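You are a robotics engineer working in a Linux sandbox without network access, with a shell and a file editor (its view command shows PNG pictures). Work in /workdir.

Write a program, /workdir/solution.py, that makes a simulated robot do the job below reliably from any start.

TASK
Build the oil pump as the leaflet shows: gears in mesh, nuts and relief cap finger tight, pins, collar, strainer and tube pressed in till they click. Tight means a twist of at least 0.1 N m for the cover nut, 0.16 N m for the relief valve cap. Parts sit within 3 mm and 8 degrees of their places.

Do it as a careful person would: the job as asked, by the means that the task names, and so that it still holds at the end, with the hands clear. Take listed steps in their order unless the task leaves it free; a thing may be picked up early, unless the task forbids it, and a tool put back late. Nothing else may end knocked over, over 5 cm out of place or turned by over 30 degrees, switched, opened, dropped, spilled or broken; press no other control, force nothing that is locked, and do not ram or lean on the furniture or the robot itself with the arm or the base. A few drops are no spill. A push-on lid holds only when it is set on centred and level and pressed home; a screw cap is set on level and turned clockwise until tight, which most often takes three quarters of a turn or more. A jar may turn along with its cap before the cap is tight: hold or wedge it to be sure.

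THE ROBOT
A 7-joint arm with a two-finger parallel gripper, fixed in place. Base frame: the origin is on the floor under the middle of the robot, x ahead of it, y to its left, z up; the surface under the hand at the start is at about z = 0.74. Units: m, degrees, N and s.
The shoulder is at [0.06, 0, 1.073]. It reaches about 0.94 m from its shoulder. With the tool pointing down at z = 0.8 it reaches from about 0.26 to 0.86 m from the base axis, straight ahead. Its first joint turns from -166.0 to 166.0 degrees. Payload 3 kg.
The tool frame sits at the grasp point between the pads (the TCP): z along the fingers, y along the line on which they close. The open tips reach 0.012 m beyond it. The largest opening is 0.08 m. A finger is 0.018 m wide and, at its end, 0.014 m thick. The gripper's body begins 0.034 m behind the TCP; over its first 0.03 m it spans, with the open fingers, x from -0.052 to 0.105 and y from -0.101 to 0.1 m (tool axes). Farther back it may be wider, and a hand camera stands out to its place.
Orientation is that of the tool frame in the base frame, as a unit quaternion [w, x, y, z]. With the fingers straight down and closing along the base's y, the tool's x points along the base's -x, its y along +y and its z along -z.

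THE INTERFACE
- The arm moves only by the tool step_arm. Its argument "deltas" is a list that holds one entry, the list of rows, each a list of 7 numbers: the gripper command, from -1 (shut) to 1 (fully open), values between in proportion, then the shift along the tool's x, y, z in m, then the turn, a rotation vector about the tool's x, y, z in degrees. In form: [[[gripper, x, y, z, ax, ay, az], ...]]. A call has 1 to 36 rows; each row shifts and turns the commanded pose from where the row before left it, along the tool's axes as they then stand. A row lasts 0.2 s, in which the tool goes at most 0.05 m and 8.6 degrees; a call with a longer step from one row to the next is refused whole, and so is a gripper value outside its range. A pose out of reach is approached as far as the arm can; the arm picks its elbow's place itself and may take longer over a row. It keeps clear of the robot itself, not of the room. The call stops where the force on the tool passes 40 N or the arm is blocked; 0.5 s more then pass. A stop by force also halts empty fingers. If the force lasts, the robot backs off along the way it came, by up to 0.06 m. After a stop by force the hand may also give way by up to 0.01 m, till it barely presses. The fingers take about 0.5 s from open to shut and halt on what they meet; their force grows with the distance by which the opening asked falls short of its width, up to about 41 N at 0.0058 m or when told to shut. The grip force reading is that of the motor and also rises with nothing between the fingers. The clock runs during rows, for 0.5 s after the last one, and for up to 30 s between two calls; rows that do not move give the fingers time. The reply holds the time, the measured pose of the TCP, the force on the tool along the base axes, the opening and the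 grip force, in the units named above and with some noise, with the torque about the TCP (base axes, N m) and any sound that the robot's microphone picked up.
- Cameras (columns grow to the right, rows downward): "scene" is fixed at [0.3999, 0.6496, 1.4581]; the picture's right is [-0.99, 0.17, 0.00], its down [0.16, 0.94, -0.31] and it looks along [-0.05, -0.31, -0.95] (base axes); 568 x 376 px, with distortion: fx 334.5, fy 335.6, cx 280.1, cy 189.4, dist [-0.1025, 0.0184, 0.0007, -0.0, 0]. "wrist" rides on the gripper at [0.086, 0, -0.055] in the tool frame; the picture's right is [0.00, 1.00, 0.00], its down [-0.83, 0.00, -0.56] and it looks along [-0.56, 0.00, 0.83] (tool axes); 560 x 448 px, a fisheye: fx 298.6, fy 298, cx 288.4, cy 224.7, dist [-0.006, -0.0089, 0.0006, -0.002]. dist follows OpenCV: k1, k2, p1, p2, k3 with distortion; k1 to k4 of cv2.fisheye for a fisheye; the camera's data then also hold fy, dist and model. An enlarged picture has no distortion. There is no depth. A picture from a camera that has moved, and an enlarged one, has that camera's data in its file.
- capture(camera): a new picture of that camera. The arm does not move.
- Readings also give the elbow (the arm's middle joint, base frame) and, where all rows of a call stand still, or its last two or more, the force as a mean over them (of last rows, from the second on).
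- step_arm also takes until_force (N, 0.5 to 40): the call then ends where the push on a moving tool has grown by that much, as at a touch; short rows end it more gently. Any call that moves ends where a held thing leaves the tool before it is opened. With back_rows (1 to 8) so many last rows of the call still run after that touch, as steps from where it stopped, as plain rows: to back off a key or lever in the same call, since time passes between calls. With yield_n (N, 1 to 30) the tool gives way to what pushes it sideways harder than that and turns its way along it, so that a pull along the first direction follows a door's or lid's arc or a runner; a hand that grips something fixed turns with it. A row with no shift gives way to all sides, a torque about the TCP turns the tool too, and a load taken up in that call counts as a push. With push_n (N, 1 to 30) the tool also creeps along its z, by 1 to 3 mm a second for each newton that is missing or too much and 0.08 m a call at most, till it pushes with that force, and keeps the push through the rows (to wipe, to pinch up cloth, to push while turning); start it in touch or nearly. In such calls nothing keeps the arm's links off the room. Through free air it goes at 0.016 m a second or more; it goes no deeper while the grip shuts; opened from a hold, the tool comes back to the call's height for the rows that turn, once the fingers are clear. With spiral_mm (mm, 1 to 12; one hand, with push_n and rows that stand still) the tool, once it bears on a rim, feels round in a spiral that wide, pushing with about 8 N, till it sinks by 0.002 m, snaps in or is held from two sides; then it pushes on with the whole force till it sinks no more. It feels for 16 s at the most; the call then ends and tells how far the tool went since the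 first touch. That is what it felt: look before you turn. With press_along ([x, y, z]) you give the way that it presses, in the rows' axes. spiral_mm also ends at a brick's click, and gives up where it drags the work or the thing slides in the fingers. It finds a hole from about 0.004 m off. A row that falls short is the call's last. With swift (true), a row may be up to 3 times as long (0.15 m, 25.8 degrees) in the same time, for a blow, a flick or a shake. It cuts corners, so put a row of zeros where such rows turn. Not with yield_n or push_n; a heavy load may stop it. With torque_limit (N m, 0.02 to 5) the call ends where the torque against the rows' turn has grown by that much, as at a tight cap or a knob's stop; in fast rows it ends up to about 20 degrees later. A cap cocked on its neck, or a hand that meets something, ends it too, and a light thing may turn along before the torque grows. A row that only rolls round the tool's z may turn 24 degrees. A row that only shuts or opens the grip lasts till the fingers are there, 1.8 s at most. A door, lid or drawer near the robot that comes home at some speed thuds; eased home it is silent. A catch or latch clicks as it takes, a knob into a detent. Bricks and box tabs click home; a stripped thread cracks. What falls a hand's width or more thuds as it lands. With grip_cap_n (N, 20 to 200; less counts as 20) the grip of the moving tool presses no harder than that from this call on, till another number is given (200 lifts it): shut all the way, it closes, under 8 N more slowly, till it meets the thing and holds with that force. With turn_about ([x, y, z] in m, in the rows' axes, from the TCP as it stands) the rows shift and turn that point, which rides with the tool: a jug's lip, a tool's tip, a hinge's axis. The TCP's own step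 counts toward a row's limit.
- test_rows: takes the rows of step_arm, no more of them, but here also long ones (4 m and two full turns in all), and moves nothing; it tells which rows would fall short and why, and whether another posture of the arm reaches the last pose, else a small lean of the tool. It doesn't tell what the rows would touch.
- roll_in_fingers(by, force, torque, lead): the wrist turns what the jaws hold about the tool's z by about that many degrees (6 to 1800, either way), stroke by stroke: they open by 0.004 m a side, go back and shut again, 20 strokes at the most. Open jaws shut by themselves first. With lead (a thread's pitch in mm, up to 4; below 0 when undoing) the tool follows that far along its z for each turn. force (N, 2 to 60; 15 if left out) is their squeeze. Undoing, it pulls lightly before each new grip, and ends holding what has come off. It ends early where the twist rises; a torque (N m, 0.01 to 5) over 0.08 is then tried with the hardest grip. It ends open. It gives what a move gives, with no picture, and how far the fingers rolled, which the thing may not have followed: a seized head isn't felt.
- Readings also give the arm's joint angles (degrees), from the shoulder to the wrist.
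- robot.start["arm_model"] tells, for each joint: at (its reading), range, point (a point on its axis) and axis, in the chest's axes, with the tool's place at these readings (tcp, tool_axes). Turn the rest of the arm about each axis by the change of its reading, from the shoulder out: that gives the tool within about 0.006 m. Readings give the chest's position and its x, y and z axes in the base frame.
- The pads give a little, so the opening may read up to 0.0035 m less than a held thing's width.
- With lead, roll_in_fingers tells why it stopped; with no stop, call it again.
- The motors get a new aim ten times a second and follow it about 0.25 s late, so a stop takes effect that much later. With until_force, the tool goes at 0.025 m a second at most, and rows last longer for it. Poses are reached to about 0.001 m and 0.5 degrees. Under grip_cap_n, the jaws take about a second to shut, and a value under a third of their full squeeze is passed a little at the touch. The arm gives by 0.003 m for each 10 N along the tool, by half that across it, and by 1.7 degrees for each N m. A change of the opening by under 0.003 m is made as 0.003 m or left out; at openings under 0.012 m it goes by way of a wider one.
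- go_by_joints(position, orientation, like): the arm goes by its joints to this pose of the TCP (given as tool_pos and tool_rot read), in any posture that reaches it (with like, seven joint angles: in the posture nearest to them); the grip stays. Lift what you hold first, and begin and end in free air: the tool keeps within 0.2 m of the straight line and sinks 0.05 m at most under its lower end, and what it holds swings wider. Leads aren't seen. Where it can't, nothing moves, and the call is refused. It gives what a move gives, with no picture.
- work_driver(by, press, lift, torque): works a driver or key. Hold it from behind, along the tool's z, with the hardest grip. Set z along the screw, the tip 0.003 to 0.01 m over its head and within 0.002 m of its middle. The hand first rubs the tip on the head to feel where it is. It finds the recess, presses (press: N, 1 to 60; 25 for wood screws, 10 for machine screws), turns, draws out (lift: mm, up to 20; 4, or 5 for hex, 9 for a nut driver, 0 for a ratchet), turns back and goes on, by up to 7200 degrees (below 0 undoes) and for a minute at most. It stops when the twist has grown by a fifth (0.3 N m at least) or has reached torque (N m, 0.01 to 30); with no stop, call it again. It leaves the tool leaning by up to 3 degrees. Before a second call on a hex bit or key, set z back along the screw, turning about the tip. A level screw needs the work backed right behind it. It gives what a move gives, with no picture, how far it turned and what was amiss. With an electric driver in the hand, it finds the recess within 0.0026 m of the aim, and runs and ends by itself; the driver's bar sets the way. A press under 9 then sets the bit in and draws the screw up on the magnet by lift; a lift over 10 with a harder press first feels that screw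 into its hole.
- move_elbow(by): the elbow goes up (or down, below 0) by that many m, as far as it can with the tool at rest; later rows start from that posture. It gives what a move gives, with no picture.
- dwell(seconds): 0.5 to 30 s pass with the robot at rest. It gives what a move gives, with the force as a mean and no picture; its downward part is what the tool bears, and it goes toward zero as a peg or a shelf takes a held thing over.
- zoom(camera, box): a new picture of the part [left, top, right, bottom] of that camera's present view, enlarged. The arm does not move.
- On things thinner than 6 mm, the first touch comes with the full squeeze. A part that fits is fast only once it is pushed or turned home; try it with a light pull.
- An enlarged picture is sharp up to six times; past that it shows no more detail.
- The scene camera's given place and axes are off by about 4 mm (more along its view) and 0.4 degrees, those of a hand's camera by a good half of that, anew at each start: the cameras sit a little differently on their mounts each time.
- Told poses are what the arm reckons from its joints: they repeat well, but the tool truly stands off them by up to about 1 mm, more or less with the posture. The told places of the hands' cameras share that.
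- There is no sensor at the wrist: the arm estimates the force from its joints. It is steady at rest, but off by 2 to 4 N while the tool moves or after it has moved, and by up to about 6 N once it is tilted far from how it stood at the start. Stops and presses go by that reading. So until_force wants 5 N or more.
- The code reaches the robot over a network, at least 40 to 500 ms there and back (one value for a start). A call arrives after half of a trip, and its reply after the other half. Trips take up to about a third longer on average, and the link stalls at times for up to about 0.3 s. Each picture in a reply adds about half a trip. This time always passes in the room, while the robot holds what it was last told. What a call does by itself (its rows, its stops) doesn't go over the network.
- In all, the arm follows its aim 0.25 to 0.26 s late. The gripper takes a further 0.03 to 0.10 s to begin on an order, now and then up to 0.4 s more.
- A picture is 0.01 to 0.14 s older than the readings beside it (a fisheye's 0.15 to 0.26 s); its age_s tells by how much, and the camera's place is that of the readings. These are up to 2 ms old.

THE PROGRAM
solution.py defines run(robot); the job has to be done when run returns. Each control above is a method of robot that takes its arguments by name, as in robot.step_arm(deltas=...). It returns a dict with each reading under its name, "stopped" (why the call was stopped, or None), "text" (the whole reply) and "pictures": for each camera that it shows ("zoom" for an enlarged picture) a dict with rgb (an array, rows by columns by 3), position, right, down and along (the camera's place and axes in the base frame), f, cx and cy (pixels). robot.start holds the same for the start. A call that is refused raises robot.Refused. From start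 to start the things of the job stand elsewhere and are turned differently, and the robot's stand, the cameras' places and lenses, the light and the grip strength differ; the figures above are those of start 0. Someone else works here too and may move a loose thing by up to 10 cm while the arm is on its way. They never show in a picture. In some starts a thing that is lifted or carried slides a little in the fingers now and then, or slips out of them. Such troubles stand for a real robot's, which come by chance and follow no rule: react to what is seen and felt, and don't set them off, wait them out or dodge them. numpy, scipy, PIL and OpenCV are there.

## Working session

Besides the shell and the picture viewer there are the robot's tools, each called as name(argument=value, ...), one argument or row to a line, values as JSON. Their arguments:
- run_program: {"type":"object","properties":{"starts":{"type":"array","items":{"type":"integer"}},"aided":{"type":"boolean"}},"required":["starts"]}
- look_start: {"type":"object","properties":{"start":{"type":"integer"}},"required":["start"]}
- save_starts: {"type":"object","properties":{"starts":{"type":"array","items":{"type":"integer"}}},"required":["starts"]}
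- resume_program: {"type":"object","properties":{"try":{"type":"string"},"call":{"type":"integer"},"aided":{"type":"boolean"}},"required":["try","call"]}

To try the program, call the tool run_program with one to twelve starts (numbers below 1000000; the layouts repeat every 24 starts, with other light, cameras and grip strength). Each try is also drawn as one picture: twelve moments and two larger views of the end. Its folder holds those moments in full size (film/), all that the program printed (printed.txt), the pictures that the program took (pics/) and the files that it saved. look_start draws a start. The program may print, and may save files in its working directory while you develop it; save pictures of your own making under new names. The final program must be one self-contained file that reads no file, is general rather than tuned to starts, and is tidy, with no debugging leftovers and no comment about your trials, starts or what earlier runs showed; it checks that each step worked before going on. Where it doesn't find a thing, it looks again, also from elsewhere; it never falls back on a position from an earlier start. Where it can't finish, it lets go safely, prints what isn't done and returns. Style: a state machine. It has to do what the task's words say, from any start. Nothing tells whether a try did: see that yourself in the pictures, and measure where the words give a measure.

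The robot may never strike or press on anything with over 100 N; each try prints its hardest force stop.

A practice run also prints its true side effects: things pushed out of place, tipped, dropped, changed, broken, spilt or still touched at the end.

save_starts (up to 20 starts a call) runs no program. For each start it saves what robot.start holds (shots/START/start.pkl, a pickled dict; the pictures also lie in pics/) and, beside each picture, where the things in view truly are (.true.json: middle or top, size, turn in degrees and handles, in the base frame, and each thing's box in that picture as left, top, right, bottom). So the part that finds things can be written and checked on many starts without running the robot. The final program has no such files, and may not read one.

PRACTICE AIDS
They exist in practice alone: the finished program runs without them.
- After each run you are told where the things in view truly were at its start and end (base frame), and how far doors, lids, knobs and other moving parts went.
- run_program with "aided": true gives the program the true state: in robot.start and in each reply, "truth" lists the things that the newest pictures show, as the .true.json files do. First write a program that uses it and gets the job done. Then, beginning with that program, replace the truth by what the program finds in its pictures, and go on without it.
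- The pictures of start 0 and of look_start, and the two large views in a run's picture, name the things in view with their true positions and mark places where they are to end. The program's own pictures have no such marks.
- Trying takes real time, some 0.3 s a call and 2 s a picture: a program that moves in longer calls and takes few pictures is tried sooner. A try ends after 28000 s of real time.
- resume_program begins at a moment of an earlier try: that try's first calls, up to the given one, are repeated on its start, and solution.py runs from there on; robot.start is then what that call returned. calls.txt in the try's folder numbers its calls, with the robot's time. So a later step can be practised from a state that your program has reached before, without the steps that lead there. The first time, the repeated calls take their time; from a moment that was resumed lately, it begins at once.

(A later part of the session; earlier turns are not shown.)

```bash
cd /workdir; cat dev/src/55_scene.py dev/src/57_hand.py
```

```text
# ---------------------------------------------------------------- moving about and looking

class Trouble(Exception):
    """A step did not go as planned."""


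BENCH = 740.0
NO_LOAD = np.empty((0, 3))


class Workplace:
    """What is known of the bench, and the moves and looks that rest on it."""

    def __init__(self, arm):
        self.arm, self.kinematics = arm, arm.kinematics
        self.ground = self.space = self.planner = self.body = self.hold = None
        self.furniture = []     # the leaflet and the boards
        self.loose = []         # the parts that lie about
        self.fitted = []        # the parts on the pump, with their poses in the body's frame

    @property
    def pump(self):
        return [self.body] + [Thing(part.name, self.body.pose @ part.pose) for part in self.fitted] if self.body else []

    def things(self, but=None):
        return [thing for thing in self.furniture + self.pump + self.loose if thing is not but]

    def held(self, view):
        return [Thing(self.hold.name, view.tool @ self.hold.pose)] if self.hold else []

    def hiders(self, view, but=None):
        """What may be in the way of a look at the pump, as (shape, pose)."""
        things = self.pump + self.held(view) + hand_things(view.tool, view.opening)
        return [(thing.shape, thing.pose) for thing in things if thing.name != but]

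    def map_bench(self, ground, unknown=0):
        self.ground, self.space = ground, Space(ground, self.kinematics, unknown)
        self.planner = Planner(self.space)

    def travel(self, tool, joints):
        """Goes to a pose in free air by a way that is clear."""
        arm, space = self.arm, self.space
        space.fill(self.things())
        aside, turned = np.hypot(*(tool - arm.aim)[:2, 3]), np.linalg.norm(rotation_vector(tool @ inverse(arm.aim)))
        if aside > 10 or turned > 10:
            load, opening = self.hold.load if self.hold else NO_LOAD, max(arm.opening, arm.asked)
            ends = [raised(T, max(space.travel_rise(T, opening, load) + 8, 0)) for T in (arm.aim, tool)]
            first, last = (self.kinematics.solve(T, q, 0) for T, q in zip(ends, (arm.joints, joints)))
            way = None if first is None or last is None else self.planner.way(first, last, opening, load)
            if way is None:
                raise Trouble('there is no clear way for the arm')
            stops = [self.kinematics.forward(q)[0] for q in way[:-1]] + ends[1:]
            if not (arm.move(ends[0]) and all(map(arm.jump, stops, way))):
                raise Trouble('the arm was stopped on its way')
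        if not arm.move(tool):
            raise Trouble('the arm was stopped on its way')

    def hover(self, stance, height):
        """Goes to that height over a stance."""
        tool = raised(stance.tool, height)
        joints = self.kinematics.solve(tool, stance.joints, 0)
        self.travel(tool, stance.joints if joints is None else joints)

    def viewpoints(self, point, distance, sides):
        """Options (cost, tool, None) that show the point from that far, for each side (yaw, elevation)."""
        for yaw, elevation in sides:
            R = tool_down(yaw, 60 - elevation)[:3, :3]
            eye = point + distance * (np.cos(np.radians(elevation)) * level(yaw) + np.sin(np.radians(elevation)) * Z)
            yield (90 - elevation) / 40, pose(R, eye - R @ self.arm.camera.mount[:3, 3]), None

    def look(self, point, distance, size, sides=tuple(itertools.product(range(0, 360, 30), (88, 74, 60)))):
        """A view of size mm around the point, from the handiest of the sides; None if the arm reaches none."""
        self.space.fill(self.things())
        options = [o for o in self.viewpoints(point, distance, sides) if self.space.travel_rise(o[1], 80, NO_LOAD) < 0]
        for stance in self.planner.stances(options, self.arm.joints, 12)[:1]:
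            self.travel(stance.tool, stance.joints)
            return self.snap(point, size)
        return None

    def snap(self, point, size):
        self.arm.rest()
        return self.arm.picture(point, size)

    def overview(self, point):
        """A wide view from high above; needs no map."""
        options = self.viewpoints(point, 560, itertools.product(range(0, 360, 30), (88, 76)))
        stances = [Stance(tool, q, cost + self.kinematics.strain(q) + np.abs(q - self.arm.joints).max() / 200)
                   for cost, tool, _ in options for q in self.kinematics.postures(tool)]
        if stances:
            stance = min(stances, key=lambda stance: stance.cost)
            self.arm.jump(stance.tool, stance.joints)
        return self.snap(point, 1100)

    def bench_axes(self):
        """The middle of the mat's front edge, and the directions along that edge and away from the robot."""
        outline = np.c_[self.ground.outline, np.full(4, self.ground.table)]
        edges = [(a + b) / 2 for a, b in zip(outline, np.roll(outline, 1, axis=0))]
        front = min(edges, key=lambda middle: np.hypot(*middle[:2]))
        away = unit(outline.mean(0) - front)
        return front, np.cross(Z, away), away

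    def find_furniture(self):
        """Finds the mat, the leaflet and the body in wide views."""
        arm = self.arm
        arm.move(raised(arm.aim, max(BENCH + 380 - arm.aim[2, 3], 0)))
        ahead = heading(arm.tool[:3, 3] - self.kinematics.shoulder)
        views = [self.overview(self.kinematics.shoulder * [1, 1, 0] + 580 * level(ahead) + BENCH * Z)]
        self.ground = Ground(BENCH, views)
        front, along, away = self.bench_axes()
        middle = front + 230 * away - along * (front @ along)
        views += [self.overview(middle + side * along) for side in sorted((-240, 0, 280), key=lambda side: np.linalg.norm(
            middle + side * along - arm.tool[:3, 3]))[1:]]
        self.map_bench(Ground(BENCH, views), unknown=95)
        self.furniture, self.body = [], None
        leaflet = find_large('leaflet', views, [], self.ground)
        self.furniture = [leaflet] if leaflet else []
        self.body = find_large('body', views, self.furniture, self.ground)
        if self.body is None:
            raise Trouble('the pump body is not to be seen')
        return views

    def calibrate_camera(self):
        """Corrects the camera from close views of the body, and measures the bench's height by it."""
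        centre, views = self.body.centre, []
        outward = heading(centre - self.kinematics.shoulder)
        for yaw, elevation, distance in ((270, 70, 280), (20, 80, 300), (90, 80, 300), (180, 62, 240)):
            sides = [(outward + yaw + offset, elevation) for offset in (0, 25, -25)]
            views += filter(None, [self.look(centre, distance, 210, sides)])
        self.arm.set_opening(PAD_GAP)
        pads = self.snap(apply(self.arm.tool, [0, 0, -5]), 80)
        self.arm.set_opening(80)
        self.body = Thing('body', calibrate(self.arm.camera, self.body.pose, views, pads))
        self.ground.table = self.body.pose[2, 3]

    def tiles(self, rows=(110, 310)):
        """Views that cover the bench in reach, one after the other."""
        front, along, away = self.bench_axes()
        front -= along * (front @ along)
        sides = np.arange(-480, 601, 180)[::int(np.sign(-self.arm.tool[:3, 3] @ along)) or 1]
        for k, depth in enumerate(rows):
            for side in sides[::1 if k % 2 == 0 else -1]:
                point = front + depth * away + side * along
                if self.ground.margin(point) > 0 and np.hypot(*(point - self.kinematics.shoulder)[:2]) < 920:
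                    yield from filter(None, [self.look(point, 440, 380)])

    def survey(self):
        """Finds all that is on the bench."""
        overviews = self.find_furniture()
        self.calibrate_camera()
        tiles = list(self.tiles())
        self.furniture = [climb(self.ground.lower(leaflet), [Evidence(v, [], self.ground) for v in overviews + tiles])
                          for leaflet in self.furniture]
        for name in BOARDS:
            board = find_large(name, overviews, self.things(), self.ground)
            if board:
                self.furniture.append(self.square_up(board, tiles))
        self.ground.lay([thing for thing in self.furniture if thing.name in BOARDS] + [self.body])
        self.loose = detect([seat.name for seat in SEATS], tiles, self.things(), self.ground)
        self.map_bench(self.ground)

    def square_up(self, board, views):
        """A roughly placed board, fitted to closer views either way round."""
        evidences = [Evidence(view, self.things(), self.ground) for view in views if view.sees(board.centre, -60)]
        hiders = {evidence.view: evidence.hiders() for evidence in evidences}
        poses = [relocate(board.shape, board.pose @ turn(Z, flip), list(hiders), 8, 3, hiders.get) for flip in (0, 180)]
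        return max((judge(Thing(board.name, T), evidences) for T in poses), key=lambda thing: thing.quality)

    def follow_body(self):
        """Measures the body's place anew from where the hand is; tells whether it was still about there."""
        view = self.snap(self.body.centre, 200)
        hiders = self.hiders(view, but='body')
        T = relocate(self.body.shape, self.body.pose, [view], 4, 1.5, lambda _: hiders)
        if edge_support(self.body.shape, T, [view], lambda _: hiders) > 0.55:
            self.body.pose = T
            return True
        return False

    def find_body_again(self):
        view = self.look(self.body.centre, 440, 420)
        body = view and find_large('body', [view], self.furniture + self.held(view), self.ground)
        if not body:
            raise Trouble('the pump body is not to be seen')
        poses = [relocate(body.shape, T, [view], 10, 5) for T in (self.body.pose, body.pose)]
        self.body = Thing('body', max(poses, key=lambda T: edge_support(body.shape, T, [view])))
        self.ground.lay(self.ground.boards + [self.body])

    def looks_round(self, point, distance, size, count):
        """Views of a point from that many sides."""
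        first = heading(self.arm.tool[:3, 0])
        for yaw in first + np.arange(count) * (360 / count if count > 2 else 100):
            sides = itertools.product(yaw + np.array([0, 25, -25]), (80, 68))
            yield from filter(None, [self.look(point, distance, size, sides)])

    def sweeps(self, last_seen):
        """Sets of views in which to look for a lost part: near its last place first, then all over the bench."""
        if last_seen is not None:
            yield list(self.looks_round(np.r_[last_seen[:2], self.ground.table], 380, 340, 2))
        yield list(self.tiles((50, 210, 370)))
        yield list(self.looks_round(self.body.centre, 330, 330, 4))

    def missing(self, needed):
        return list((Counter(needed) - Counter(thing.name for thing in self.loose)).elements())

    def take_stock(self, views, needed, ruled_out):
        """Forgets the parts whose places the views show bare, and finds those of the needed ones that are missing."""
        for evidence in (Evidence(view, self.furniture + self.pump, self.ground) for view in views):
            self.loose = [thing for thing in self.loose if not evidence.denies(thing)]
        self.loose += detect(self.missing(needed), views, self.things(), self.ground, ruled_out)

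# ---------------------------------------------------------------- handling parts

class Hand:
    """Takes parts, measures how it holds them, and sets them down."""

    def __init__(self, place):
        self.place, self.arm = place, place.arm

    def sight(self, thing, stance):
        """The part as a close view from above the stance shows it; None if it is not there."""
        place = self.place
        place.hover(stance, 85 + thing.shape.radius / 2)
        view = place.snap(thing.centre, 2.4 * thing.shape.radius + 60)
        evidence = Evidence(view, place.things(but=thing), place.ground)
        seen = refine(thing, [evidence], place.ground)
        support = edge_support(seen.shape, seen.pose, [view], lambda _: evidence.hiders())
        return seen if max(seen.quality, support - 0.05) > 0.55 else None

    def grasp(self, thing, stance):
        """Takes the part and lifts it a little."""
        place, arm, hold = self.place, self.arm, stance.hold
        arm.asked = hold.clear
        over = raised(stance.tool, max(apply(thing.pose, thing.shape.hull)[:, 2].max() - stance.tool[2, 3], 0) + 22)
        arm.move(raised(stance.tool, max(arm.aim[2, 3] - stance.tool[2, 3], 50)))
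        if not (arm.move(over, 20) and arm.move(stance.tool, 4, until_force=8)):
            arm.move(raised(arm.aim, 40))
            raise Trouble(f'the fingers met something over the {thing.name}')
        arm.set_opening(0)
        if not hold.width - 6 < arm.opening < hold.width + 3:
            self.let_go(hold.clear)
            raise Trouble(f'the fingers missed the {thing.name}')
        place.loose.remove(thing)
        place.hold = Hold(hold.name, inverse(arm.tool) @ stance.tool @ hold.pose, hold.width, hold.clear)
        place.hold.pose[1, 3] = hold.pose[1, 3]
        arm.move(raised(arm.aim, 30), 15)

    def let_go(self, opening):
        """Opens the fingers and draws them back."""
        arm = self.arm
        arm.set_opening(opening)
        self.place.hold = None
        arm.move(arm.aim @ shift(z=-45), 12)

    @property
    def lost_hold(self):
        return self.place.hold is not None and self.arm.opening < self.place.hold.width - 7

    def check_hold(self):
        if self.lost_hold:
            raise Trouble(f'the {self.place.hold.name} slipped out of the fingers')

    def inspect(self):
        """Measures how the part sits in the fingers."""
        hold, shape = self.place.hold, SHAPES[self.place.hold.name]
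        view = self.place.snap(apply(self.arm.tool @ hold.pose, shape.centre), 2.2 * shape.radius + 25)
        self.check_hold()
        hiders = [(thing.shape, thing.pose) for thing in hand_things(view.tool, view.opening)]
        before, axes, pivot = view.tool @ hold.pose, view.tool[:3, :3], apply(view.tool, [0, 0, PAD_MIDDLE])
        freedom = (2, 1, 2, 0.3, 0.3, 3) if hold.name == 'spring' else (2, 1, 2, 2, 8, 3)
        found = []
        for slide, swivel, handicap in ((2, 0 if hold.name == 'spring' else 6, 0), (8, 24, 0.08)):
            poses = nearby(before, pivot, (slide, 0, slide, 0, swivel, 0), (0.7, 1, 0.7, 1, 2, 1), axes)
            T = poses[search(shape, poses, [view], 0.3, lambda _: hiders).argmax()]
            T = fit(shape, T, [view], (1.2, 0.8, 0.5, 0.4), freedom, axes, lambda _: hiders)
            found.append((edge_support(shape, T, [view], lambda _: hiders) - handicap, T))
        support, T = max(found, key=lambda pair: pair[0])
        if hold.name == 'sprocket':
            T = right_way_round(Thing(hold.name, T), [view], lambda _: hiders).pose

        # One picture tells distance poorly, so a small change along the line of sight is mostly left out.
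        was, now = apply(before, shape.centre), apply(T, shape.centre)
        ray = unit(now - view.eye)
        doubt = 1 / (1 + (np.linalg.norm(now - was) / 1.6) ** 4)
        hold.pose = inverse(view.tool) @ shift(*-doubt * np.dot(now - was, ray) * ray) @ T
        return support

    def put_away(self, around, stand=False, overturned=False):
        """Sets the held part on a free spot near a point: as upright as may be, or else as it is held."""
        place, planner, hold = self.place, self.place.planner, self.place.hold

        def best_stance(spots):
            attitude = righted(hold, overturned) if stand else None
            if attitude is not None:
                for stance in planner.set_downs(hold, attitude, spots, self.arm.joints, 10 if overturned else 0.5):
                    return stance
            return planner.lay_down(hold, self.arm.tool @ hold.pose, spots, self.arm.joints)

        place.space.fill(place.things())
        spots = planner.free_spots(np.r_[around[:2], place.ground.table])
        stance = best_stance(spots)
        if stance:
            place.hover(stance, 25)
            before = hold.pose
            self.inspect()
            if np.abs(apply(before, SHAPES[hold.name].hull) - apply(hold.pose, SHAPES[hold.name].hull)).max() > 1:
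                stance = best_stance(sorted(spots, key=lambda spot: np.linalg.norm(spot - (stance.tool @ before)[:3, 3])))
        if not stance:
            raise Trouble(f'there is no room to set the {hold.name} down')
        self.set_down(stance)

    def set_down(self, stance):
        """Lowers the held part onto the bench and leaves it there."""
        place, arm, hold = self.place, self.arm, self.place.hold
        place.hover(stance, 15)
        self.check_hold()
        beyond = np.clip(-place.space.rise(stance.tool, hold.width, hold.width + 12), 0, 1.3)
        if arm.move(raised(stance.tool, 4), 8, until_force=8):
            arm.move(raised(stance.tool, -beyond), 1, until_force=5)
        thing = Thing(hold.name, arm.tool @ hold.pose)
        self.let_go(hold.width + 12)
        place.loose.append(place.ground.settle(thing) if lean_of(upright(thing)) < 45 else place.ground.lower(thing))
```

```bash
cd /workdir; cat dev/src/58_fit.py dev/src/60_job.py
```

```text
# ---------------------------------------------------------------- fitting parts

FINGERTIPS = 12.0   # how far they reach beyond the TCP
FIRM = 33.0         # a push that takes any press fit home


class Fitter:
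    """Brings the held part onto its seat, makes it fast, and measures where it sits."""

    def __init__(self, place):
        self.place, self.arm = place, place.arm

    def fitted(self, name):
        return next(part for part in self.place.fitted if part.name == name)

    def goals(self, seat):
        """The poses in which the part may end, as (cost, pose)."""
        if seat.name == 'drive gear':
            yaws = 18 - heading(self.fitted('idler gear').pose[:3, 0]) + np.arange(0, 360, 36)
        elif seat.name == 'sprocket':
            yaws = heading(self.fitted('drive gear').pose[:3, 0]) + np.arange(0, 360, 90)
        else:
            yaws = [0] if seat.name == 'cover' else range(0, 360, 15)
        return [(0, self.place.body.pose @ shift(*seat.at, seat.home) @ turn(Z, yaw)) for yaw in yaws]

    def hover(self, seat, gap):
        """Holds the part that far over its seat's entry; tells whether it can be fitted as it is held."""
        place = self.place
        place.space.fill(place.things())
        for stance in place.planner.places(place.hold, self.goals(seat), self.arm.joints, seat.spare)[:1]:
            place.hover(stance, seat.entry + gap - self.height(stance.tool))
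            return True
        return False

    def height(self, tool=None):
        """The held part's height in the body's frame."""
        tool = self.arm.tool if tool is None else tool
        return (inverse(self.place.body.pose) @ tool @ self.place.hold.pose)[2, 3]

    def find_square(self):
        """Measures how the square of the drive shaft is turned."""
        place, shaft, square = self.place, self.fitted('drive gear'), SHAPES['square']
        T = place.body.pose @ shaft.pose
        view = place.snap(apply(T, square.centre), 50)
        hiders = place.hiders(view, but='drive gear')
        poses = nearby(T, T[:3, 3], (1, 1, 0, 0, 0, 45), (0.5, 0.5, 1, 1, 1, 2))
        T = poses[search(square, poses, [view], 0.3, lambda _: hiders).argmax()]
        T = fit(square, T, [view], (1, 0.6, 0.4), (1, 1, 1, 0.01, 0.01, 10), occluders=lambda _: hiders)
        shaft.pose = pose((inverse(place.body.pose) @ T)[:3, :3], shaft.pose[:3, 3])

    def insert(self, seat):
        """Lowers the held part as far as the fingers can follow it; gives its height then."""
        place, arm, hold = self.place, self.arm, self.place.hold
        now = arm.tool @ hold.pose
        goal = min((T for _, T in self.goals(seat)), key=lambda T: np.linalg.norm(rotation_vector(T @ inverse(now))))
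        home = goal @ inverse(hold.pose)
        lowest = np.clip(place.space.rise(home, hold.width + 6), -1.5, seat.spare)
        if seat.thread:
            lowest = seat.spare - 2

        def lower():
            arm.move(raised(arm.aim, min(self.height(home) + lowest - self.height(arm.aim), 0)), 2, until_force=6)

        if not arm.move(raised(home, seat.entry + 4 - seat.home), 8, rest=1, until_force=8):
            raise Trouble(f'the {seat.name} met something over its seat')
        lower()
        for remedy in (lambda: arm.feel_for_hole(20 if seat.clicks else 8), self.wiggle):
            if self.height() > seat.held_to + 1.5:
                remedy()
                lower()
        arm.move(arm.tool)
        if self.height() > seat.held_to + 1.5:
            arm.move(raised(arm.aim, seat.entry + 12 - self.height()), 4)
            raise Trouble(f'the {seat.name} does not go onto its seat')
        return self.height()

    def wiggle(self):
        """Twists the held part to and fro under a light push."""
        axis, pushed = (self.arm.tool @ self.place.hold.pose)[:3, 3], raised(self.arm.tool, -2)
        angles = 10 * np.sin(np.radians(np.arange(0, 361, 20)))
        self.arm.follow([about(axis, turn(Z, angle)) @ pushed for angle in angles])

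    def over(self, seat, height):
        """The tool straight down on the seat's axis, turned as it is now."""
        attitude = tool_down(heading(self.arm.aim[:3, 0]))
        return pose(attitude[:3, :3], apply(self.place.body.pose, [*seat.at, height]))

    def press(self, seat, height):
        """Presses on the part with the shut fingertips, harder and harder, till it clicks."""
        arm, clicks = self.arm, self.arm.clicks
        touch = self.over(seat, height + SHAPES[seat.name].high[2] + FINGERTIPS)
        arm.move(raised(touch, 15))
        arm.set_opening(0)
        arm.move(raised(touch, 6), rest=2)
        idle = arm.force[2]
        arm.move(raised(touch, -3), 2, until_force=6)
        for _ in range(16):
            lack = FIRM - (arm.force[2] - max(min(idle, 2), -2))
            if arm.clicks > clicks or lack < 1 or not arm.move(raised(arm.aim, -np.clip(lack / 4, 0.8, 3)), rest=1):
                break
        arm.move(raised(touch, 4), 8)
        arm.move(raised(touch, 25))
        arm.set_opening(50)

    def screw(self, seat, height):
        """Turns the nut or cap down from that height; tells whether it came up tight."""
        arm, thread = self.arm, seat.thread
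        arm.set_opening(1.16 * BANDS[seat.name][0].width + 6)
        grip = self.over(seat, height + thread.grip)
        arm.move(raised(grip, max(arm.aim[2, 3] - grip[2, 3], 0)))
        if not arm.move(grip, 4, until_force=8):
            raise Trouble(f'the fingers met something beside the {seat.name}')
        left, tight = 360 * (height - seat.home) / thread.pitch + 540, False
        for _ in range(8):
            rolled, resisted = arm.roll(np.clip(left, 90, 1800), thread)
            left, tight = left - rolled, resisted and rolled < 25
            if tight or left < 6 and not resisted:
                break
        arm.move(raised(arm.aim, 40), 12)
        return tight

    def measure(self, seat, view):
        """The part on its seat's axis, in the body's frame, with how well the view bears it out as its quality."""
        place, shape, period = self.place, SHAPES[seat.name], KINDS[seat.name].period % 360
        hiders, found = place.hiders(view), []
        for height in np.arange(seat.held_to - 4 if seat.hidden else seat.home, seat.entry + 4, 7):
            T = place.body.pose @ shift(*seat.at, height)
            poses = nearby(T, T[:3, 3], (0, 0, 4, 0, 0, period / 2), (1, 1, 0.7, 1, 1, 30 / shape.radius))
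            T = poses[search(shape, poses, [view], 0.4, lambda _: hiders).argmax()]
            T = fit(shape, T, [view], (1.2, 0.8, 0.5), (0.2, 0.2, 3, 0.01, 0.01, 10), occluders=lambda _: hiders)
            found.append(Thing(seat.name, inverse(place.body.pose) @ T, edge_support(shape, T, [view], lambda _: hiders)))
        return max(found, key=lambda part: part.quality)


# ---------------------------------------------------------------- the job

State = Enum('State', 'SURVEY SEARCH CHOOSE APPROACH GRASP SET_DOWN ALIGN INSERT PRESS SCREW CHECK RECOVER FINISH END')
Purpose = Enum('Purpose', 'FIT STAND SHIFT')
PATIENCE = 24   # picks, searches and setbacks that one step may take


class Job:
    """The state machine. Each state is the method of its name, and gives the state that comes next."""

    def __init__(self, robot):
        self.arm = Arm(robot)
        self.place = Workplace(self.arm)
        self.hand, self.fitter = Hand(self.place), Fitter(self.place)
        self.surveyed = False
        self.part = self.purpose = self.pick = None     # the part in work, what for it is picked up, and how
        self.last_seen = None                           # where a part went missing
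        self.ruled_out = []                             # finds that a closer look did not bear out
        self.efforts = Counter()                        # what the present step has taken so far
        self.height = None                              # the part's height on its seat, once it is left there
        self.fast = False                               # whether it has clicked or come up tight

    def run(self):
        state = State.SURVEY
        while state is not State.END:
            state = self.advance(state)

    def advance(self, state):
        try:
            return getattr(self, state.name.lower())()
        except Exception as trouble:
            print(f'{state.name}: {trouble}')
            if state is State.FINISH:
                return State.END
            return State.RECOVER if self.spend('setbacks') else State.FINISH

    def spend(self, effort):
        """Counts an effort; tells whether the step is still worth going on with."""
        self.efforts[effort] += 1
        return sum(self.efforts.values()) <= PATIENCE

    @property
    def remaining(self):
        return SEATS[len(self.place.fitted):]

    @property
    def seat(self):
        return self.remaining[0]

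    @property
    def needed(self):
        return [seat.name for seat in self.remaining]

    def candidates(self):
        parts = [part for part in self.place.loose if part.name == self.seat.name]
        return sorted(parts, key=lambda part: np.linalg.norm(part.centre - self.place.body.centre))

    def plan(self, part, purpose, without=None):
        """A pick of the part for that purpose, or None."""
        place, near = self.place, self.arm.joints
        place.space.fill([thing for thing in place.things(but=part) if thing is not without])
        if purpose is Purpose.FIT:
            return place.planner.to_fit(part, self.seat, self.fitter.goals(self.seat), near)
        return (place.planner.to_stand if purpose is Purpose.STAND else place.planner.to_shift)(part, near)

    def hemmed_in(self):
        """Loose parts beside the pump that the hand will no longer get at when their turn comes."""
        place = self.place
        for part in place.loose:
            if part.name in self.needed and np.linalg.norm(part.centre - place.body.centre) < 160:
                before = self.remaining[:self.needed.index(part.name)]
                coming = [Thing(seat.name, place.body.pose @ shift(*seat.at, seat.home)) for seat in before]
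                place.space.fill(place.furniture + place.pump + coming)
                if coming and not place.planner.to_shift(part, self.arm.joints):
                    yield part

    def blockers(self):
        """Loose parts that keep the hand from the part that is due."""
        for part in self.candidates():
            others = sorted(self.place.loose, key=lambda other: np.linalg.norm(other.centre - part.centre))[1:5]
            yield from (other for other in others if self.plan(part, Purpose.SHIFT, without=other))

    def options(self):
        """What to pick up next and what for, the best first."""
        if not self.efforts:
            yield from ((part, Purpose.SHIFT) for part in self.hemmed_in())
        for purpose in Purpose:
            yield from ((part, purpose) for part in self.candidates())
        yield from ((part, Purpose.SHIFT) for part in self.blockers())

    def survey(self):
        self.place.survey()
        self.surveyed = True
        return State.SEARCH if self.place.missing(self.needed) else State.CHOOSE

    def search(self):
        place = self.place
        if not self.spend('searches') or self.efforts['searches'] > 6:
            return State.FINISH
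        self.arm.set_opening(80)
        for views in place.sweeps(self.last_seen):
            place.take_stock(views, self.needed, self.ruled_out)
            if not place.missing(self.needed):
                break
        if not self.candidates():
            place.loose = detect(self.needed, list(place.tiles()), place.furniture + place.pump, place.ground,
                                 self.ruled_out)
        self.last_seen = None
        return State.CHOOSE if self.candidates() else State.FINISH

    def choose(self):
        if not self.remaining:
            return State.FINISH
        if not self.candidates():
            return State.SEARCH
        for self.part, self.purpose in self.options():
            self.pick = self.plan(self.part, self.purpose)
            if self.pick:
                return State.APPROACH if self.spend('picks') else State.FINISH
        for part in self.candidates():
            self.place.loose.remove(part)
            self.last_seen = part.centre
        return State.SEARCH

    def approach(self):
        for _ in range(2):
            seen = self.hand.sight(self.part, self.pick)
            if seen is None:
                self.place.loose.remove(self.part)
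                self.ruled_out.append(self.part)
                self.last_seen = self.part.centre
                return State.SEARCH
            self.part.pose = seen.pose
            self.pick = self.plan(self.part, self.purpose)
            if self.pick is None:
                return State.CHOOSE
            if np.abs(self.pick.joints - self.arm.joints).max() < 40:
                break
        return State.GRASP

    def grasp(self):
        self.hand.grasp(self.part, self.pick)
        self.hand.inspect()
        return State.ALIGN if self.purpose is Purpose.FIT else State.SET_DOWN

    def set_down(self):
        self.hand.put_away(self.part.centre, self.purpose is Purpose.STAND, lean_of(upright(self.part)) > 135)
        return State.CHOOSE

    def align(self):
        if self.fitter.hover(self.seat, 85):
            if not self.place.follow_body():
                self.hand.check_hold()
                self.place.find_body_again()
                raise Trouble('the pump body was not where it had been')
            if self.seat.name == 'sprocket':
                self.fitter.find_square()
            if self.fitter.hover(self.seat, 14):
                self.hand.inspect()
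                if self.fitter.hover(self.seat, 14):
                    return State.INSERT
        self.purpose = Purpose.STAND
        return State.SET_DOWN

    def insert(self):
        seat, clicks, width = self.seat, self.arm.clicks, self.place.hold.width
        height = self.fitter.insert(seat)
        self.hand.check_hold()
        self.height, self.fast = height, seat.clicks and self.arm.clicks > clicks or not (seat.clicks or seat.thread)
        if seat.thread:
            self.place.hold = None
            return State.SCREW
        self.hand.let_go(width + 9)
        return State.CHECK if self.fast else State.PRESS

    def press(self):
        clicks = self.arm.clicks
        self.fitter.press(self.seat, self.height)
        self.fast = self.arm.clicks > clicks or self.efforts['presses'] >= 2
        return State.CHECK if self.spend('presses') else State.FINISH

    def screw(self):
        self.fast = self.fitter.screw(self.seat, self.height)
        return State.CHECK if self.spend('turns') else State.FINISH

    def check(self):
        place, seat = self.place, self.seat
        home = Thing(seat.name, place.body.pose @ shift(*seat.at, seat.home))
        size = 2.2 * home.shape.radius + 40
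        part = self.fitter.measure(seat, place.snap(home.centre, size))
        if part.quality < 0.6 and not seat.hidden:
            views = place.looks_round(home.centre, 190 + home.shape.radius, size, 2)
            part = max([part] + [self.fitter.measure(seat, view) for view in views], key=lambda part: part.quality)
        if part.quality < 0.6 and seat.hidden:
            part = Thing(seat.name, shift(*seat.at, seat.home))
        elif part.quality < 0.5:
            self.height, self.last_seen = None, home.centre
            return State.SEARCH
        self.height = part.pose[2, 3]
        if self.fast and self.height < seat.home + 2:
            place.fitted.append(Thing(seat.name, pose(part.pose[:3, :3], (*seat.at, seat.home))))
            self.height, self.efforts = None, Counter()
            return State.CHOOSE
        if seat.clicks or seat.thread:
            return State.PRESS if seat.clicks else State.SCREW
        self.part, self.purpose, self.height = Thing(seat.name, place.body.pose @ part.pose), Purpose.FIT, None
        self.pick = self.plan(self.part, self.purpose)
        if self.pick is None or not self.spend('picks'):
            return State.FINISH
        place.loose.append(self.part)
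        place.hover(self.pick, 60)
        return State.GRASP

    def recover(self):
        arm, place = self.arm, self.place
        arm.rest()
        if self.hand.lost_hold:
            self.last_seen, place.hold = arm.tool[:3, 3], None
            arm.move(raised(arm.tool, 40))
            return State.SEARCH
        arm.move(raised(arm.tool, 40), 10)
        if not self.surveyed:
            return State.SURVEY
        if place.hold is None:
            return State.CHOOSE if self.height is None else State.CHECK
        if self.purpose is Purpose.FIT and self.efforts['setbacks'] % 3 == 0:
            self.purpose = Purpose.STAND
        return State.ALIGN if self.purpose is Purpose.FIT else State.SET_DOWN

    def finish(self):
        print('Not done: ' + ', '.join(self.needed) if self.remaining else 'The pump is built.')
        if self.place.hold and not self.hand.lost_hold:
            self.hand.put_away(self.arm.tool[:3, 3])
        self.arm.move(raised(self.arm.tool, 100), 15)
        self.arm.set_opening(80)
        return State.END


def run(robot):
    Job(robot).run()
```

```bash
cd /workdir; cat dev/harness.py dev/joblog.py; cat dev/sumlog.py; cat /tmp/insp.py; cat dev/go.sh dev/f.sh; cat dev/off.py
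```

```text
# ================= dev harness (not part of the final program)
import pickle,time,os,sys,traceback,base64,zlib,json
from PIL import Image
np.set_printoptions(precision=2,suppress=True,linewidth=200)
LOG=None
def log(*a):
    global LOG
    LOG=LOG or open('log.txt','a')
    print(*a,file=LOG,flush=True)
class Spy:
    """counts and logs the calls"""
    def __init__(s,robot,n=0): s.r=robot;s.n=n;s.start=robot.start;s.Refused=robot.Refused;s.truth={};s.t=0;s.last=None
    def __getattr__(s,name):
        f=getattr(s.r,name)
        def g(**k):
            try: r=f(**k)
            except s.r.Refused as e: log('   REFUSED',name,str(e)[:300],k if name!='step_arm' else '','from',s.last);raise
            s.n+=1;s.t=r.get('time_s',s.t);s.last=(r['tool_pos'],r['tool_rot'],r['joint angles']) if 'tool_pos' in r else s.last
            if r.get('truth'): s.truth=r['truth']
            opts={a:b for a,b in k.items() if a not in('deltas','position','orientation','like','box','camera','seconds')}
            known=('time_s','tool_pos','tool_rot','ft_force','ft_torque','opening','grip_force','joint angles','elbow','chest position','chest axes','mean force','text','pictures','stopped','truth')
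            more={a:b for a,b in r.items() if a not in known and not a.startswith(("joints allow","stopped in","stops so far"))}
            if name!='zoom' and (VERBOSE or set(opts)-{'until_force'} or r.get('stopped') or more):
                log(f'   [{s.n} t{s.t:.1f}] {name}',len(k['deltas'][0]) if 'deltas' in k else '',opts,'p',np.round(1000*np.array(r['tool_pos']),1),'F',np.round(r.get('mean force',r['ft_force']),1),'M',np.round(r['ft_torque'],2),f"w {1000*r['opening']:.1f} g {r['grip_force']:.0f}",(r.get('stopped') or '')[:90],more or '')
            if TEXT and opts: log('      TEXT',r['text'].replace('\n',' | '))
            return r
        return g
VERBOSE=False;TEXT=False
class Pk(pickle.Pickler):
    def persistent_id(s,o):
        if isinstance(o,Spy): return 'robot'
        if isinstance(o,type) and o.__name__ in globals() and globals()[o.__name__] is o and o.__module__==__name__: return 'cls:'+o.__name__
        if isinstance(o,(Space,Planner,View)): return 'none'
        if isinstance(o,Seat): return 'seat:%d'%[id(x) for x in SEATS].index(id(o))
class Un(pickle.Unpickler):
    def persistent_load(s,p):
        return s.spy if p=='robot' else None if p=='none' else SEATS[int(p[5:])] if p.startswith('seat:') else globals()[p[4:]]
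def checkpoint(obj,spy,tag):
    with open(f'ck_{spy.n:04d}_{tag}.pkl','wb') as f: Pk(f).dump(obj)
def restore(path,robot):
    u=Un(open(path,'rb'));u.spy=Spy(robot,int(os.path.basename(path)[3:7]));return u.load(),u.spy
_picture=Arm.picture
def picture(self,point,size):
    v=_picture(self,point,size);n=self.robot.n;v.n=n;v.truth=self.robot.truth
    cv2.imwrite(f'v{n:04d}.jpg',v.rgb[:,:,::-1],[cv2.IMWRITE_JPEG_QUALITY,97,cv2.IMWRITE_JPEG_SAMPLING_FACTOR,cv2.IMWRITE_JPEG_SAMPLING_FACTOR_444])
    with open('views.jsonl','a') as f: f.write(json.dumps(dict(n=n,told=v.told.tolist(),f=v.f,c=v.centre.tolist(),opening=v.opening,mount=self.camera.mount.tolist(),corr=self.camera.correction.tolist(),mat=self.camera.mat.tolist(),truth=v.truth))+'\n')
    return v
Arm.picture=picture
def show(t): return f'{t.name} q{t.quality:.2f} at {t.centre.round(1)} lean {lean_of(t.pose):.1f}'
def resume(path,robot):
    w,spy=restore(path,robot);p=getattr(w,'place',w);p.map_bench(p.ground);return w,spy
def true_of(spy,name,near=None):
    N={'dowel pin':'pin','idler spindle':'spindle','idler gear':'idler gear','drive gear':'drive gear','pump cover':'cover','cover nut':'nut','relief plunger':'plunger','relief spring':'spring','relief valve cap':'cap','drive sprocket':'sprocket','retaining collar':'collar','outlet tube':'tube','pickup strainer':'strainer','oil pump body':'body'}
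    tr=spy.truth['things'] if isinstance(spy.truth,dict) and spy.truth else spy.truth
    c=[t for t in tr if N.get(t['name'])==name]
    if not c: return 'truth: none'
    t=min(c,key=lambda t:np.linalg.norm(1000*np.array(t['centre'])-near)) if near is not None else c[0]
    return f"truth {1000*np.array(t['centre'])} yaw {t['yaw']} tilt {t['tilt']} "+str({k:v for k,v in t.items() if k not in('name','centre','size','yaw','tilt','box')})
def overlay(tag,view,things,hiders=()):
    im=view.rgb.copy()
    for t in things:
        e=find_edges(t.shape,t.pose,view,0.6,hiders,most=500)
        if e:
            for u in view.project(apply(t.pose,e.points)): cv2.circle(im,tuple(np.round(u*8).astype(int).tolist()),5,(255,0,0),-1,cv2.LINE_AA,3)
    cv2.putText(im,tag,(4,16),0,.6,(255,255,0));cv2.imwrite(f'o{view.n:04d}_{tag}.jpg',im[:,:,::-1])
_snap=Workplace.snap
def snap(self,point,size):
    self.last_view=_snap(self,point,size);return self.last_view
Workplace.snap=snap
_inspect=Hand.inspect
def inspect(self,*a,**k):
    h=self.place.hold;before=h.pose.copy();r=_inspect(self,*a,**k);v=self.place.last_view;c=SHAPES[h.name].centre
    log(' inspect',h.name,'support',r,'moved',apply(h.pose,c)-apply(before,c),'turned',rotation_vector(h.pose@inverse(before)),'centre in tool',apply(h.pose,c),'world',apply(v.tool@h.pose,c),f'lean {lean_of(v.tool@h.pose):.1f}',true_of(self.arm.robot,h.name,apply(v.tool@h.pose,c)))
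    overlay('hand',v,[Thing(h.name,v.tool@h.pose)],[(t.shape,t.pose) for t in hand_things(v.tool,v.opening)]);return r
Hand.inspect=inspect
_sight=Hand.sight
def sight(self,thing,*a,**k):
    r=_sight(self,thing,*a,**k);log(' sight',show(thing),'->',r and show(r),true_of(self.arm.robot,thing.name,thing.centre));overlay('sight',self.place.last_view,[r or thing]);return r
Hand.sight=sight

# ---- logging of the job
def _wrap_state(name):
    f=getattr(Job,name)
    def g(self):
        spy=self.arm.robot;t0=time.process_time()
        if name=='choose' and not self.efforts: checkpoint(self,spy,f's{len(self.place.fitted)}')
        try: r=f(self)
        except Trouble as e: log(f'[{spy.n} t{spy.t:.0f}] {name} TROUBLE',e);raise
        except Exception: log(f'[{spy.n} t{spy.t:.0f}] {name} CRASH',traceback.format_exc());raise
        extra=f'{show(self.part)} {self.purpose.name} joints {self.pick.joints.round()}' if r is State.APPROACH else ''
        log(f'[{spy.n} t{spy.t:.0f}] step {len(self.place.fitted)} {name} -> {r.name} cpu {time.process_time()-t0:.1f}',extra)
        if name in('survey','search'):
            for t in self.place.loose: log('     ',show(t))
            log('      missing',self.place.missing(self.needed))
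        return r
    setattr(Job,name,g)
for _s in State:
    if _s is not State.END: _wrap_state(_s.name.lower())
_measure=Fitter.measure
def measure(self,seat,view):
    r=_measure(self,seat,view);T=self.place.body.pose@r.pose
    log(' measure',seat.name,f'q {r.quality:.2f}',r.pose[:3,3],'home',seat.home,f'yaw {heading(r.pose[:3,0]):.1f}',true_of(self.arm.robot,seat.name,apply(T,r.shape.centre)));overlay('in',view,[Thing(seat.name,T)],self.place.hiders(view));return r
Fitter.measure=measure
_insert=Fitter.insert
def insert(self,seat):
    r=_insert(self,seat);log(' inserted',seat.name,f'to {r:.1f}','at',(inverse(self.place.body.pose)@self.arm.tool@self.place.hold.pose)[:2,3]-seat.at);return r
Fitter.insert=insert
_fb=Workplace.follow_body
def follow_body(self):
    B=self.body.pose;r=_fb(self);v=self.last_view;h=self.hiders(v,but='body')
    log(' body',r,self.body.pose[:3,3]-B[:3,3],f'{rotation_vector(self.body.pose@inverse(B))[2]:.2f} support {edge_support(self.body.shape,self.body.pose,[v],lambda _:h):.2f}');return r
Workplace.follow_body=follow_body
_fs=Fitter.find_square
def find_square(self):
    _fs(self);p=self.fitted('drive gear');log(' square',heading(p.pose[:3,0]));overlay('square',self.place.last_view,[Thing('square',self.place.body.pose@p.pose)])
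Fitter.find_square=find_square
def run(robot):
    t0=time.time()
    if 'CK' in globals():
        job,spy=resume(CK,robot);state=State.CHOOSE
    else:
        job=Job(Spy(robot));state=State.SURVEY
    while state is not State.END and len(job.place.fitted)<globals().get('STOP',99):
        state=job.advance(state)
    log('END fitted',len(job.place.fitted),'real',round(time.time()-t0),'cpu',round(time.process_time()))
import sys,re,glob
def nums(s): return [float(x) for x in re.findall(r'-?\d+\.?\d*(?:e-?\d+)?',s)]
for pat in sys.argv[1:]:
  for d in sorted(glob.glob(f'/workdir/runs/{pat}*')):
    print('==',d.split('/')[-1]);last='';times=[]
    for l in open(d+'/log.txt'):
        l=l.rstrip()
        m=re.match(r'\[(\d+) t(\d+)\] (.*)',l)
        if m: last=f'[{m[1]} t{m[2]}]'
        if m and 'check -> CHOOSE' in l: times.append(int(m[2]))
        out=None
        if any(k in l for k in('TROUBLE','CRASH','REFUSED','Traceback','  File','Error','END fitted','-> SEARCH','search ->','-> FINISH','SHIFT','NOTE')): out=l[:230]
        elif 'missing [' in l and 'missing []' not in l: out=l
        elif 'passed its limit' in l or 'left the tool' in l or 'blocked' in l or 'thud' in l or 'short' in l or 'crack' in l: out=re.sub(r" \{.*?\} p "," p ",l)[:230]
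        elif "'spiral_mm'" in l and "'push_n': 8" in l: out=last+' spiral '+l[l.index('} p')+2:][:45]
        elif l.startswith(' measure'):
            v=nums(l[l.index(' q '):l.index('yaw')])
            if (v[0]<0.7 or abs(v[3]-v[4])>1.2) and 'plunger' not in l: out=last+l[:150]
        elif l.startswith(' inspect'):
            v=nums(l[l.index('support'):l.index('centre in')])
            if v[0]<0.65 or max(map(abs,v[1:4]))>1.5 or max(map(abs,v[4:7]))>4: out=last+re.sub(r'(\d\.\d\d)\d+',r'\1',l[:l.index('centre in')]+l[l.index('lean'):])[:200]
        elif l.startswith(' body'):
            v=nums(l)
            if 'False' in l or v[-1]<0.65 or max(map(abs,v[:3]))>1: out=last+l
        elif l.startswith(' inserted'):
            v=nums(l)
            if max(map(abs,v[1:3]))>1: out=last+l
        if out: print(out)
    print('step times',[b-a for a,b in zip([0]+times,times)])
import re,glob,sys,collections,numpy as np
def nums(s): return [float(x) for x in re.findall(r'-?\d+\.?\d*(?:e-?\d+)?',s)]
R=collections.defaultdict(list)
for d in sorted(glob.glob(f'/workdir/runs/{sys.argv[1]}*')):
    for l in open(d+'/log.txt'):
        if l.startswith(' inspect') and 'truth [' in l:
            name=l[9:l.index(' support')];v=nums(l[l.index('support'):l.index("{")])
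            sup,mv,tr,c,wd,lean,truth,yaw,tilt=v[0],v[1:4],v[4:7],v[7:10],v[10:13],v[13],v[14:17],v[17],v[18]
            f=lambda a:min(a,180-a)
            R[name].append(f'{d[-1]}: s{sup:.2f} mv {mv[0]:5.1f} {mv[1]:5.1f} {mv[2]:5.1f} rot {tr[0]:5.1f} {tr[1]:5.1f} {tr[2]:5.1f} lean {f(lean):5.1f}/{f(tilt):3.0f} err '+' '.join(f'{a-b:5.1f}' for a,b in zip(wd,truth)))
for k in sys.argv[2:]:
    print(k);print('\n'.join(R[k]))
#!/bin/bash
# usage: dev/go.sh RUN tag experiment.py   -> builds, prints the call number to resume at
cd /workdir; f=$(ls runs/$1*/ck_*_$2.pkl | tail -1); echo "CK='/workdir/$f'" > /tmp/ck.py; shift; shift
dev/build.sh dev/harness.py dev/xlib.py /tmp/ck.py "$@"; echo $f
f () 
{ 
    awk -v a=$2 -v b=$3 '{ if (match($0,/^ *\[[0-9]+ t/)) {s=substr($0,RSTART,RLENGTH); gsub(/[^0-9]/,"",s); n=s+0} if (n>=a && n<=b) print }' runs/$1/log.txt | cut -c1-${4:-280}
}
"""offline: everything of the solution + loaders"""
import os;os.environ['OPENBLAS_NUM_THREADS']='1'
import sys,glob,json,pickle,time
import numpy as np
np.set_printoptions(precision=2,suppress=True,linewidth=170)
sys.path.insert(0,'/workdir/dev')
from mont import mont
for _f in sorted(glob.glob('/workdir/dev/src/*.py')): exec(compile(open(_f).read(),_f,'exec'))
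def load_views(d,camera=None):
    L=json.load(open(d+'/log.json'));cam=camera or Camera(np.array(L[0]['mount']));V=[]
    for e in L:
        p={k:(np.array(v) if isinstance(v,list) else v) for k,v in e['pic'].items()}
        p['rgb']=cv2.imread(d+'/'+e['file'])[:,:,::-1].copy()
        v=View(p,cam,e['opening']);v.e=e;v.name=e['name'];V.append(v)
    return cam,V
def start_of(n): return pickle.load(open(f'/workdir/shots/{n}/start.pkl','rb'))
def truth_of(n):
    out=[]
    srcs=[json.load(open(f)) for f in glob.glob(f'/workdir/shots/{n}/pics/*.true.json')]
    srcs+=[e['truth'] for e in json.load(open(f'/workdir/data/{n}/log.json')) if e.get('truth')]
    for s in srcs:
        for t in (s['things'] if isinstance(s,dict) else s):
            if 'centre' in t and not any(o['name']==t['name'] and np.linalg.norm(np.subtract(o['centre'],t['centre']))<.01 for o in out): out.append(t)
    return out
def draw(shape,T,view,occ=(),im=None,k=1.0,col=(255,0,0)):
    if im is None: im=cv2.resize(view.rgb,None,fx=k,fy=k,interpolation=cv2.INTER_CUBIC)
    e=find_edges(shape,T,view,0.6,occ,most=4000)
    if e is None: return im
    for u,o in zip(view.project(apply(T,e.points)),e.outline):
        u=(u+.5)*k-.5
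        cv2.circle(im,(int(round(u[0]*8)),int(round(u[1]*8))),5,col if o else (255,255,0),-1,cv2.LINE_AA,3)
    return im
def sheet(path,ims,cols):
    h=max(i.shape[0] for i in ims);w=max(i.shape[1] for i in ims);rows=-(-len(ims)//cols)
    out=np.zeros((rows*h,cols*w,3),np.uint8)
    for k,i in enumerate(ims): out[k//cols*h:k//cols*h+i.shape[0],k%cols*w:k%cols*w+i.shape[1]]=i
    cv2.imwrite(path,out[:,:,::-1])
NAME={'dowel pin':'pin','idler spindle':'spindle','idler gear':'idler gear','drive gear':'drive gear','pump cover':'cover','cover nut':'nut','relief plunger':'plunger','relief spring':'spring','relief valve cap':'cap','drive sprocket':'sprocket','retaining collar':'collar','outlet tube':'tube','pickup strainer':'strainer'}
ALL=['pin']*2+['nut']*4+[n for n in PARTS if n not in('pin','nut')]
def scene(n):
    cam,V=load_views(f'/workdir/data/{n}');cam.mount[:3,3]=(85.8,0,-55)
    cam.correction,table,known=pickle.load(open('/workdir/data/large.pkl','rb'))[n]
    g=Ground(table,V[:2]);known=[Thing(*k) for k in known];g.lay(known[1:]);known[0]=climb(known[0],[Evidence(v,[],g) for v in V if v.name in('over','tile')])
    return cam,V,g,known
def crop(thing,view,size=150,others=()):
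    c=view.project(thing.centre);r=max(thing.shape.radius*1.35,18)*view.scale(thing.centre);k=size/(2*r)
    im=cv2.warpAffine(view.rgb,np.array([[k,0,-k*(c[0]-r)],[0,k,-k*(c[1]-r)]]),(size,size),flags=cv2.INTER_CUBIC)
    im=np.clip(im*(150/np.percentile(im,90)),0,255).astype(np.uint8)
    for t in (thing,*others):
        e=find_edges(t.shape,t.pose,view,0.6,most=160)
        if e:
            for u in view.project(apply(t.pose,e.points)): cv2.circle(im,tuple(np.round((u-c+r)*k*8).astype(int).tolist()),4,(255,0,0),-1,cv2.LINE_AA,3)
    cv2.putText(im,f'{thing.name[:6]} {thing.quality:.2f}',(2,10),0,.38,(255,255,0));return im
def ck(path):
    """offline: a checkpoint of the harness"""
    if 'restore' not in globals(): exec(compile(open('/workdir/dev/harness.py').read(),'harness','exec'),globals())
    class R: start=None;Refused=Exception
    return resume(path,R)[0]
def run_views(d,camera=None):
    out={}
    for l in open(d+'/views.jsonl'):
        e=json.loads(l);T=np.array(e['told']);cam=camera or Camera(np.array(e['mount']),np.array(e['corr']),np.array(e['mat']))
        out[e['n']]=(lambda e=e,T=T,cam=cam:View(dict(right=T[:3,0],down=T[:3,1],along=T[:3,2],position=T[:3,3]/1000,f=e['f'],cx=e['c'][0],cy=e['c'][1],rgb=cv2.imread(f"{d}/v{e['n']:04d}.jpg")[:,:,::-1].copy()),cam,e['opening']))
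    return out
```

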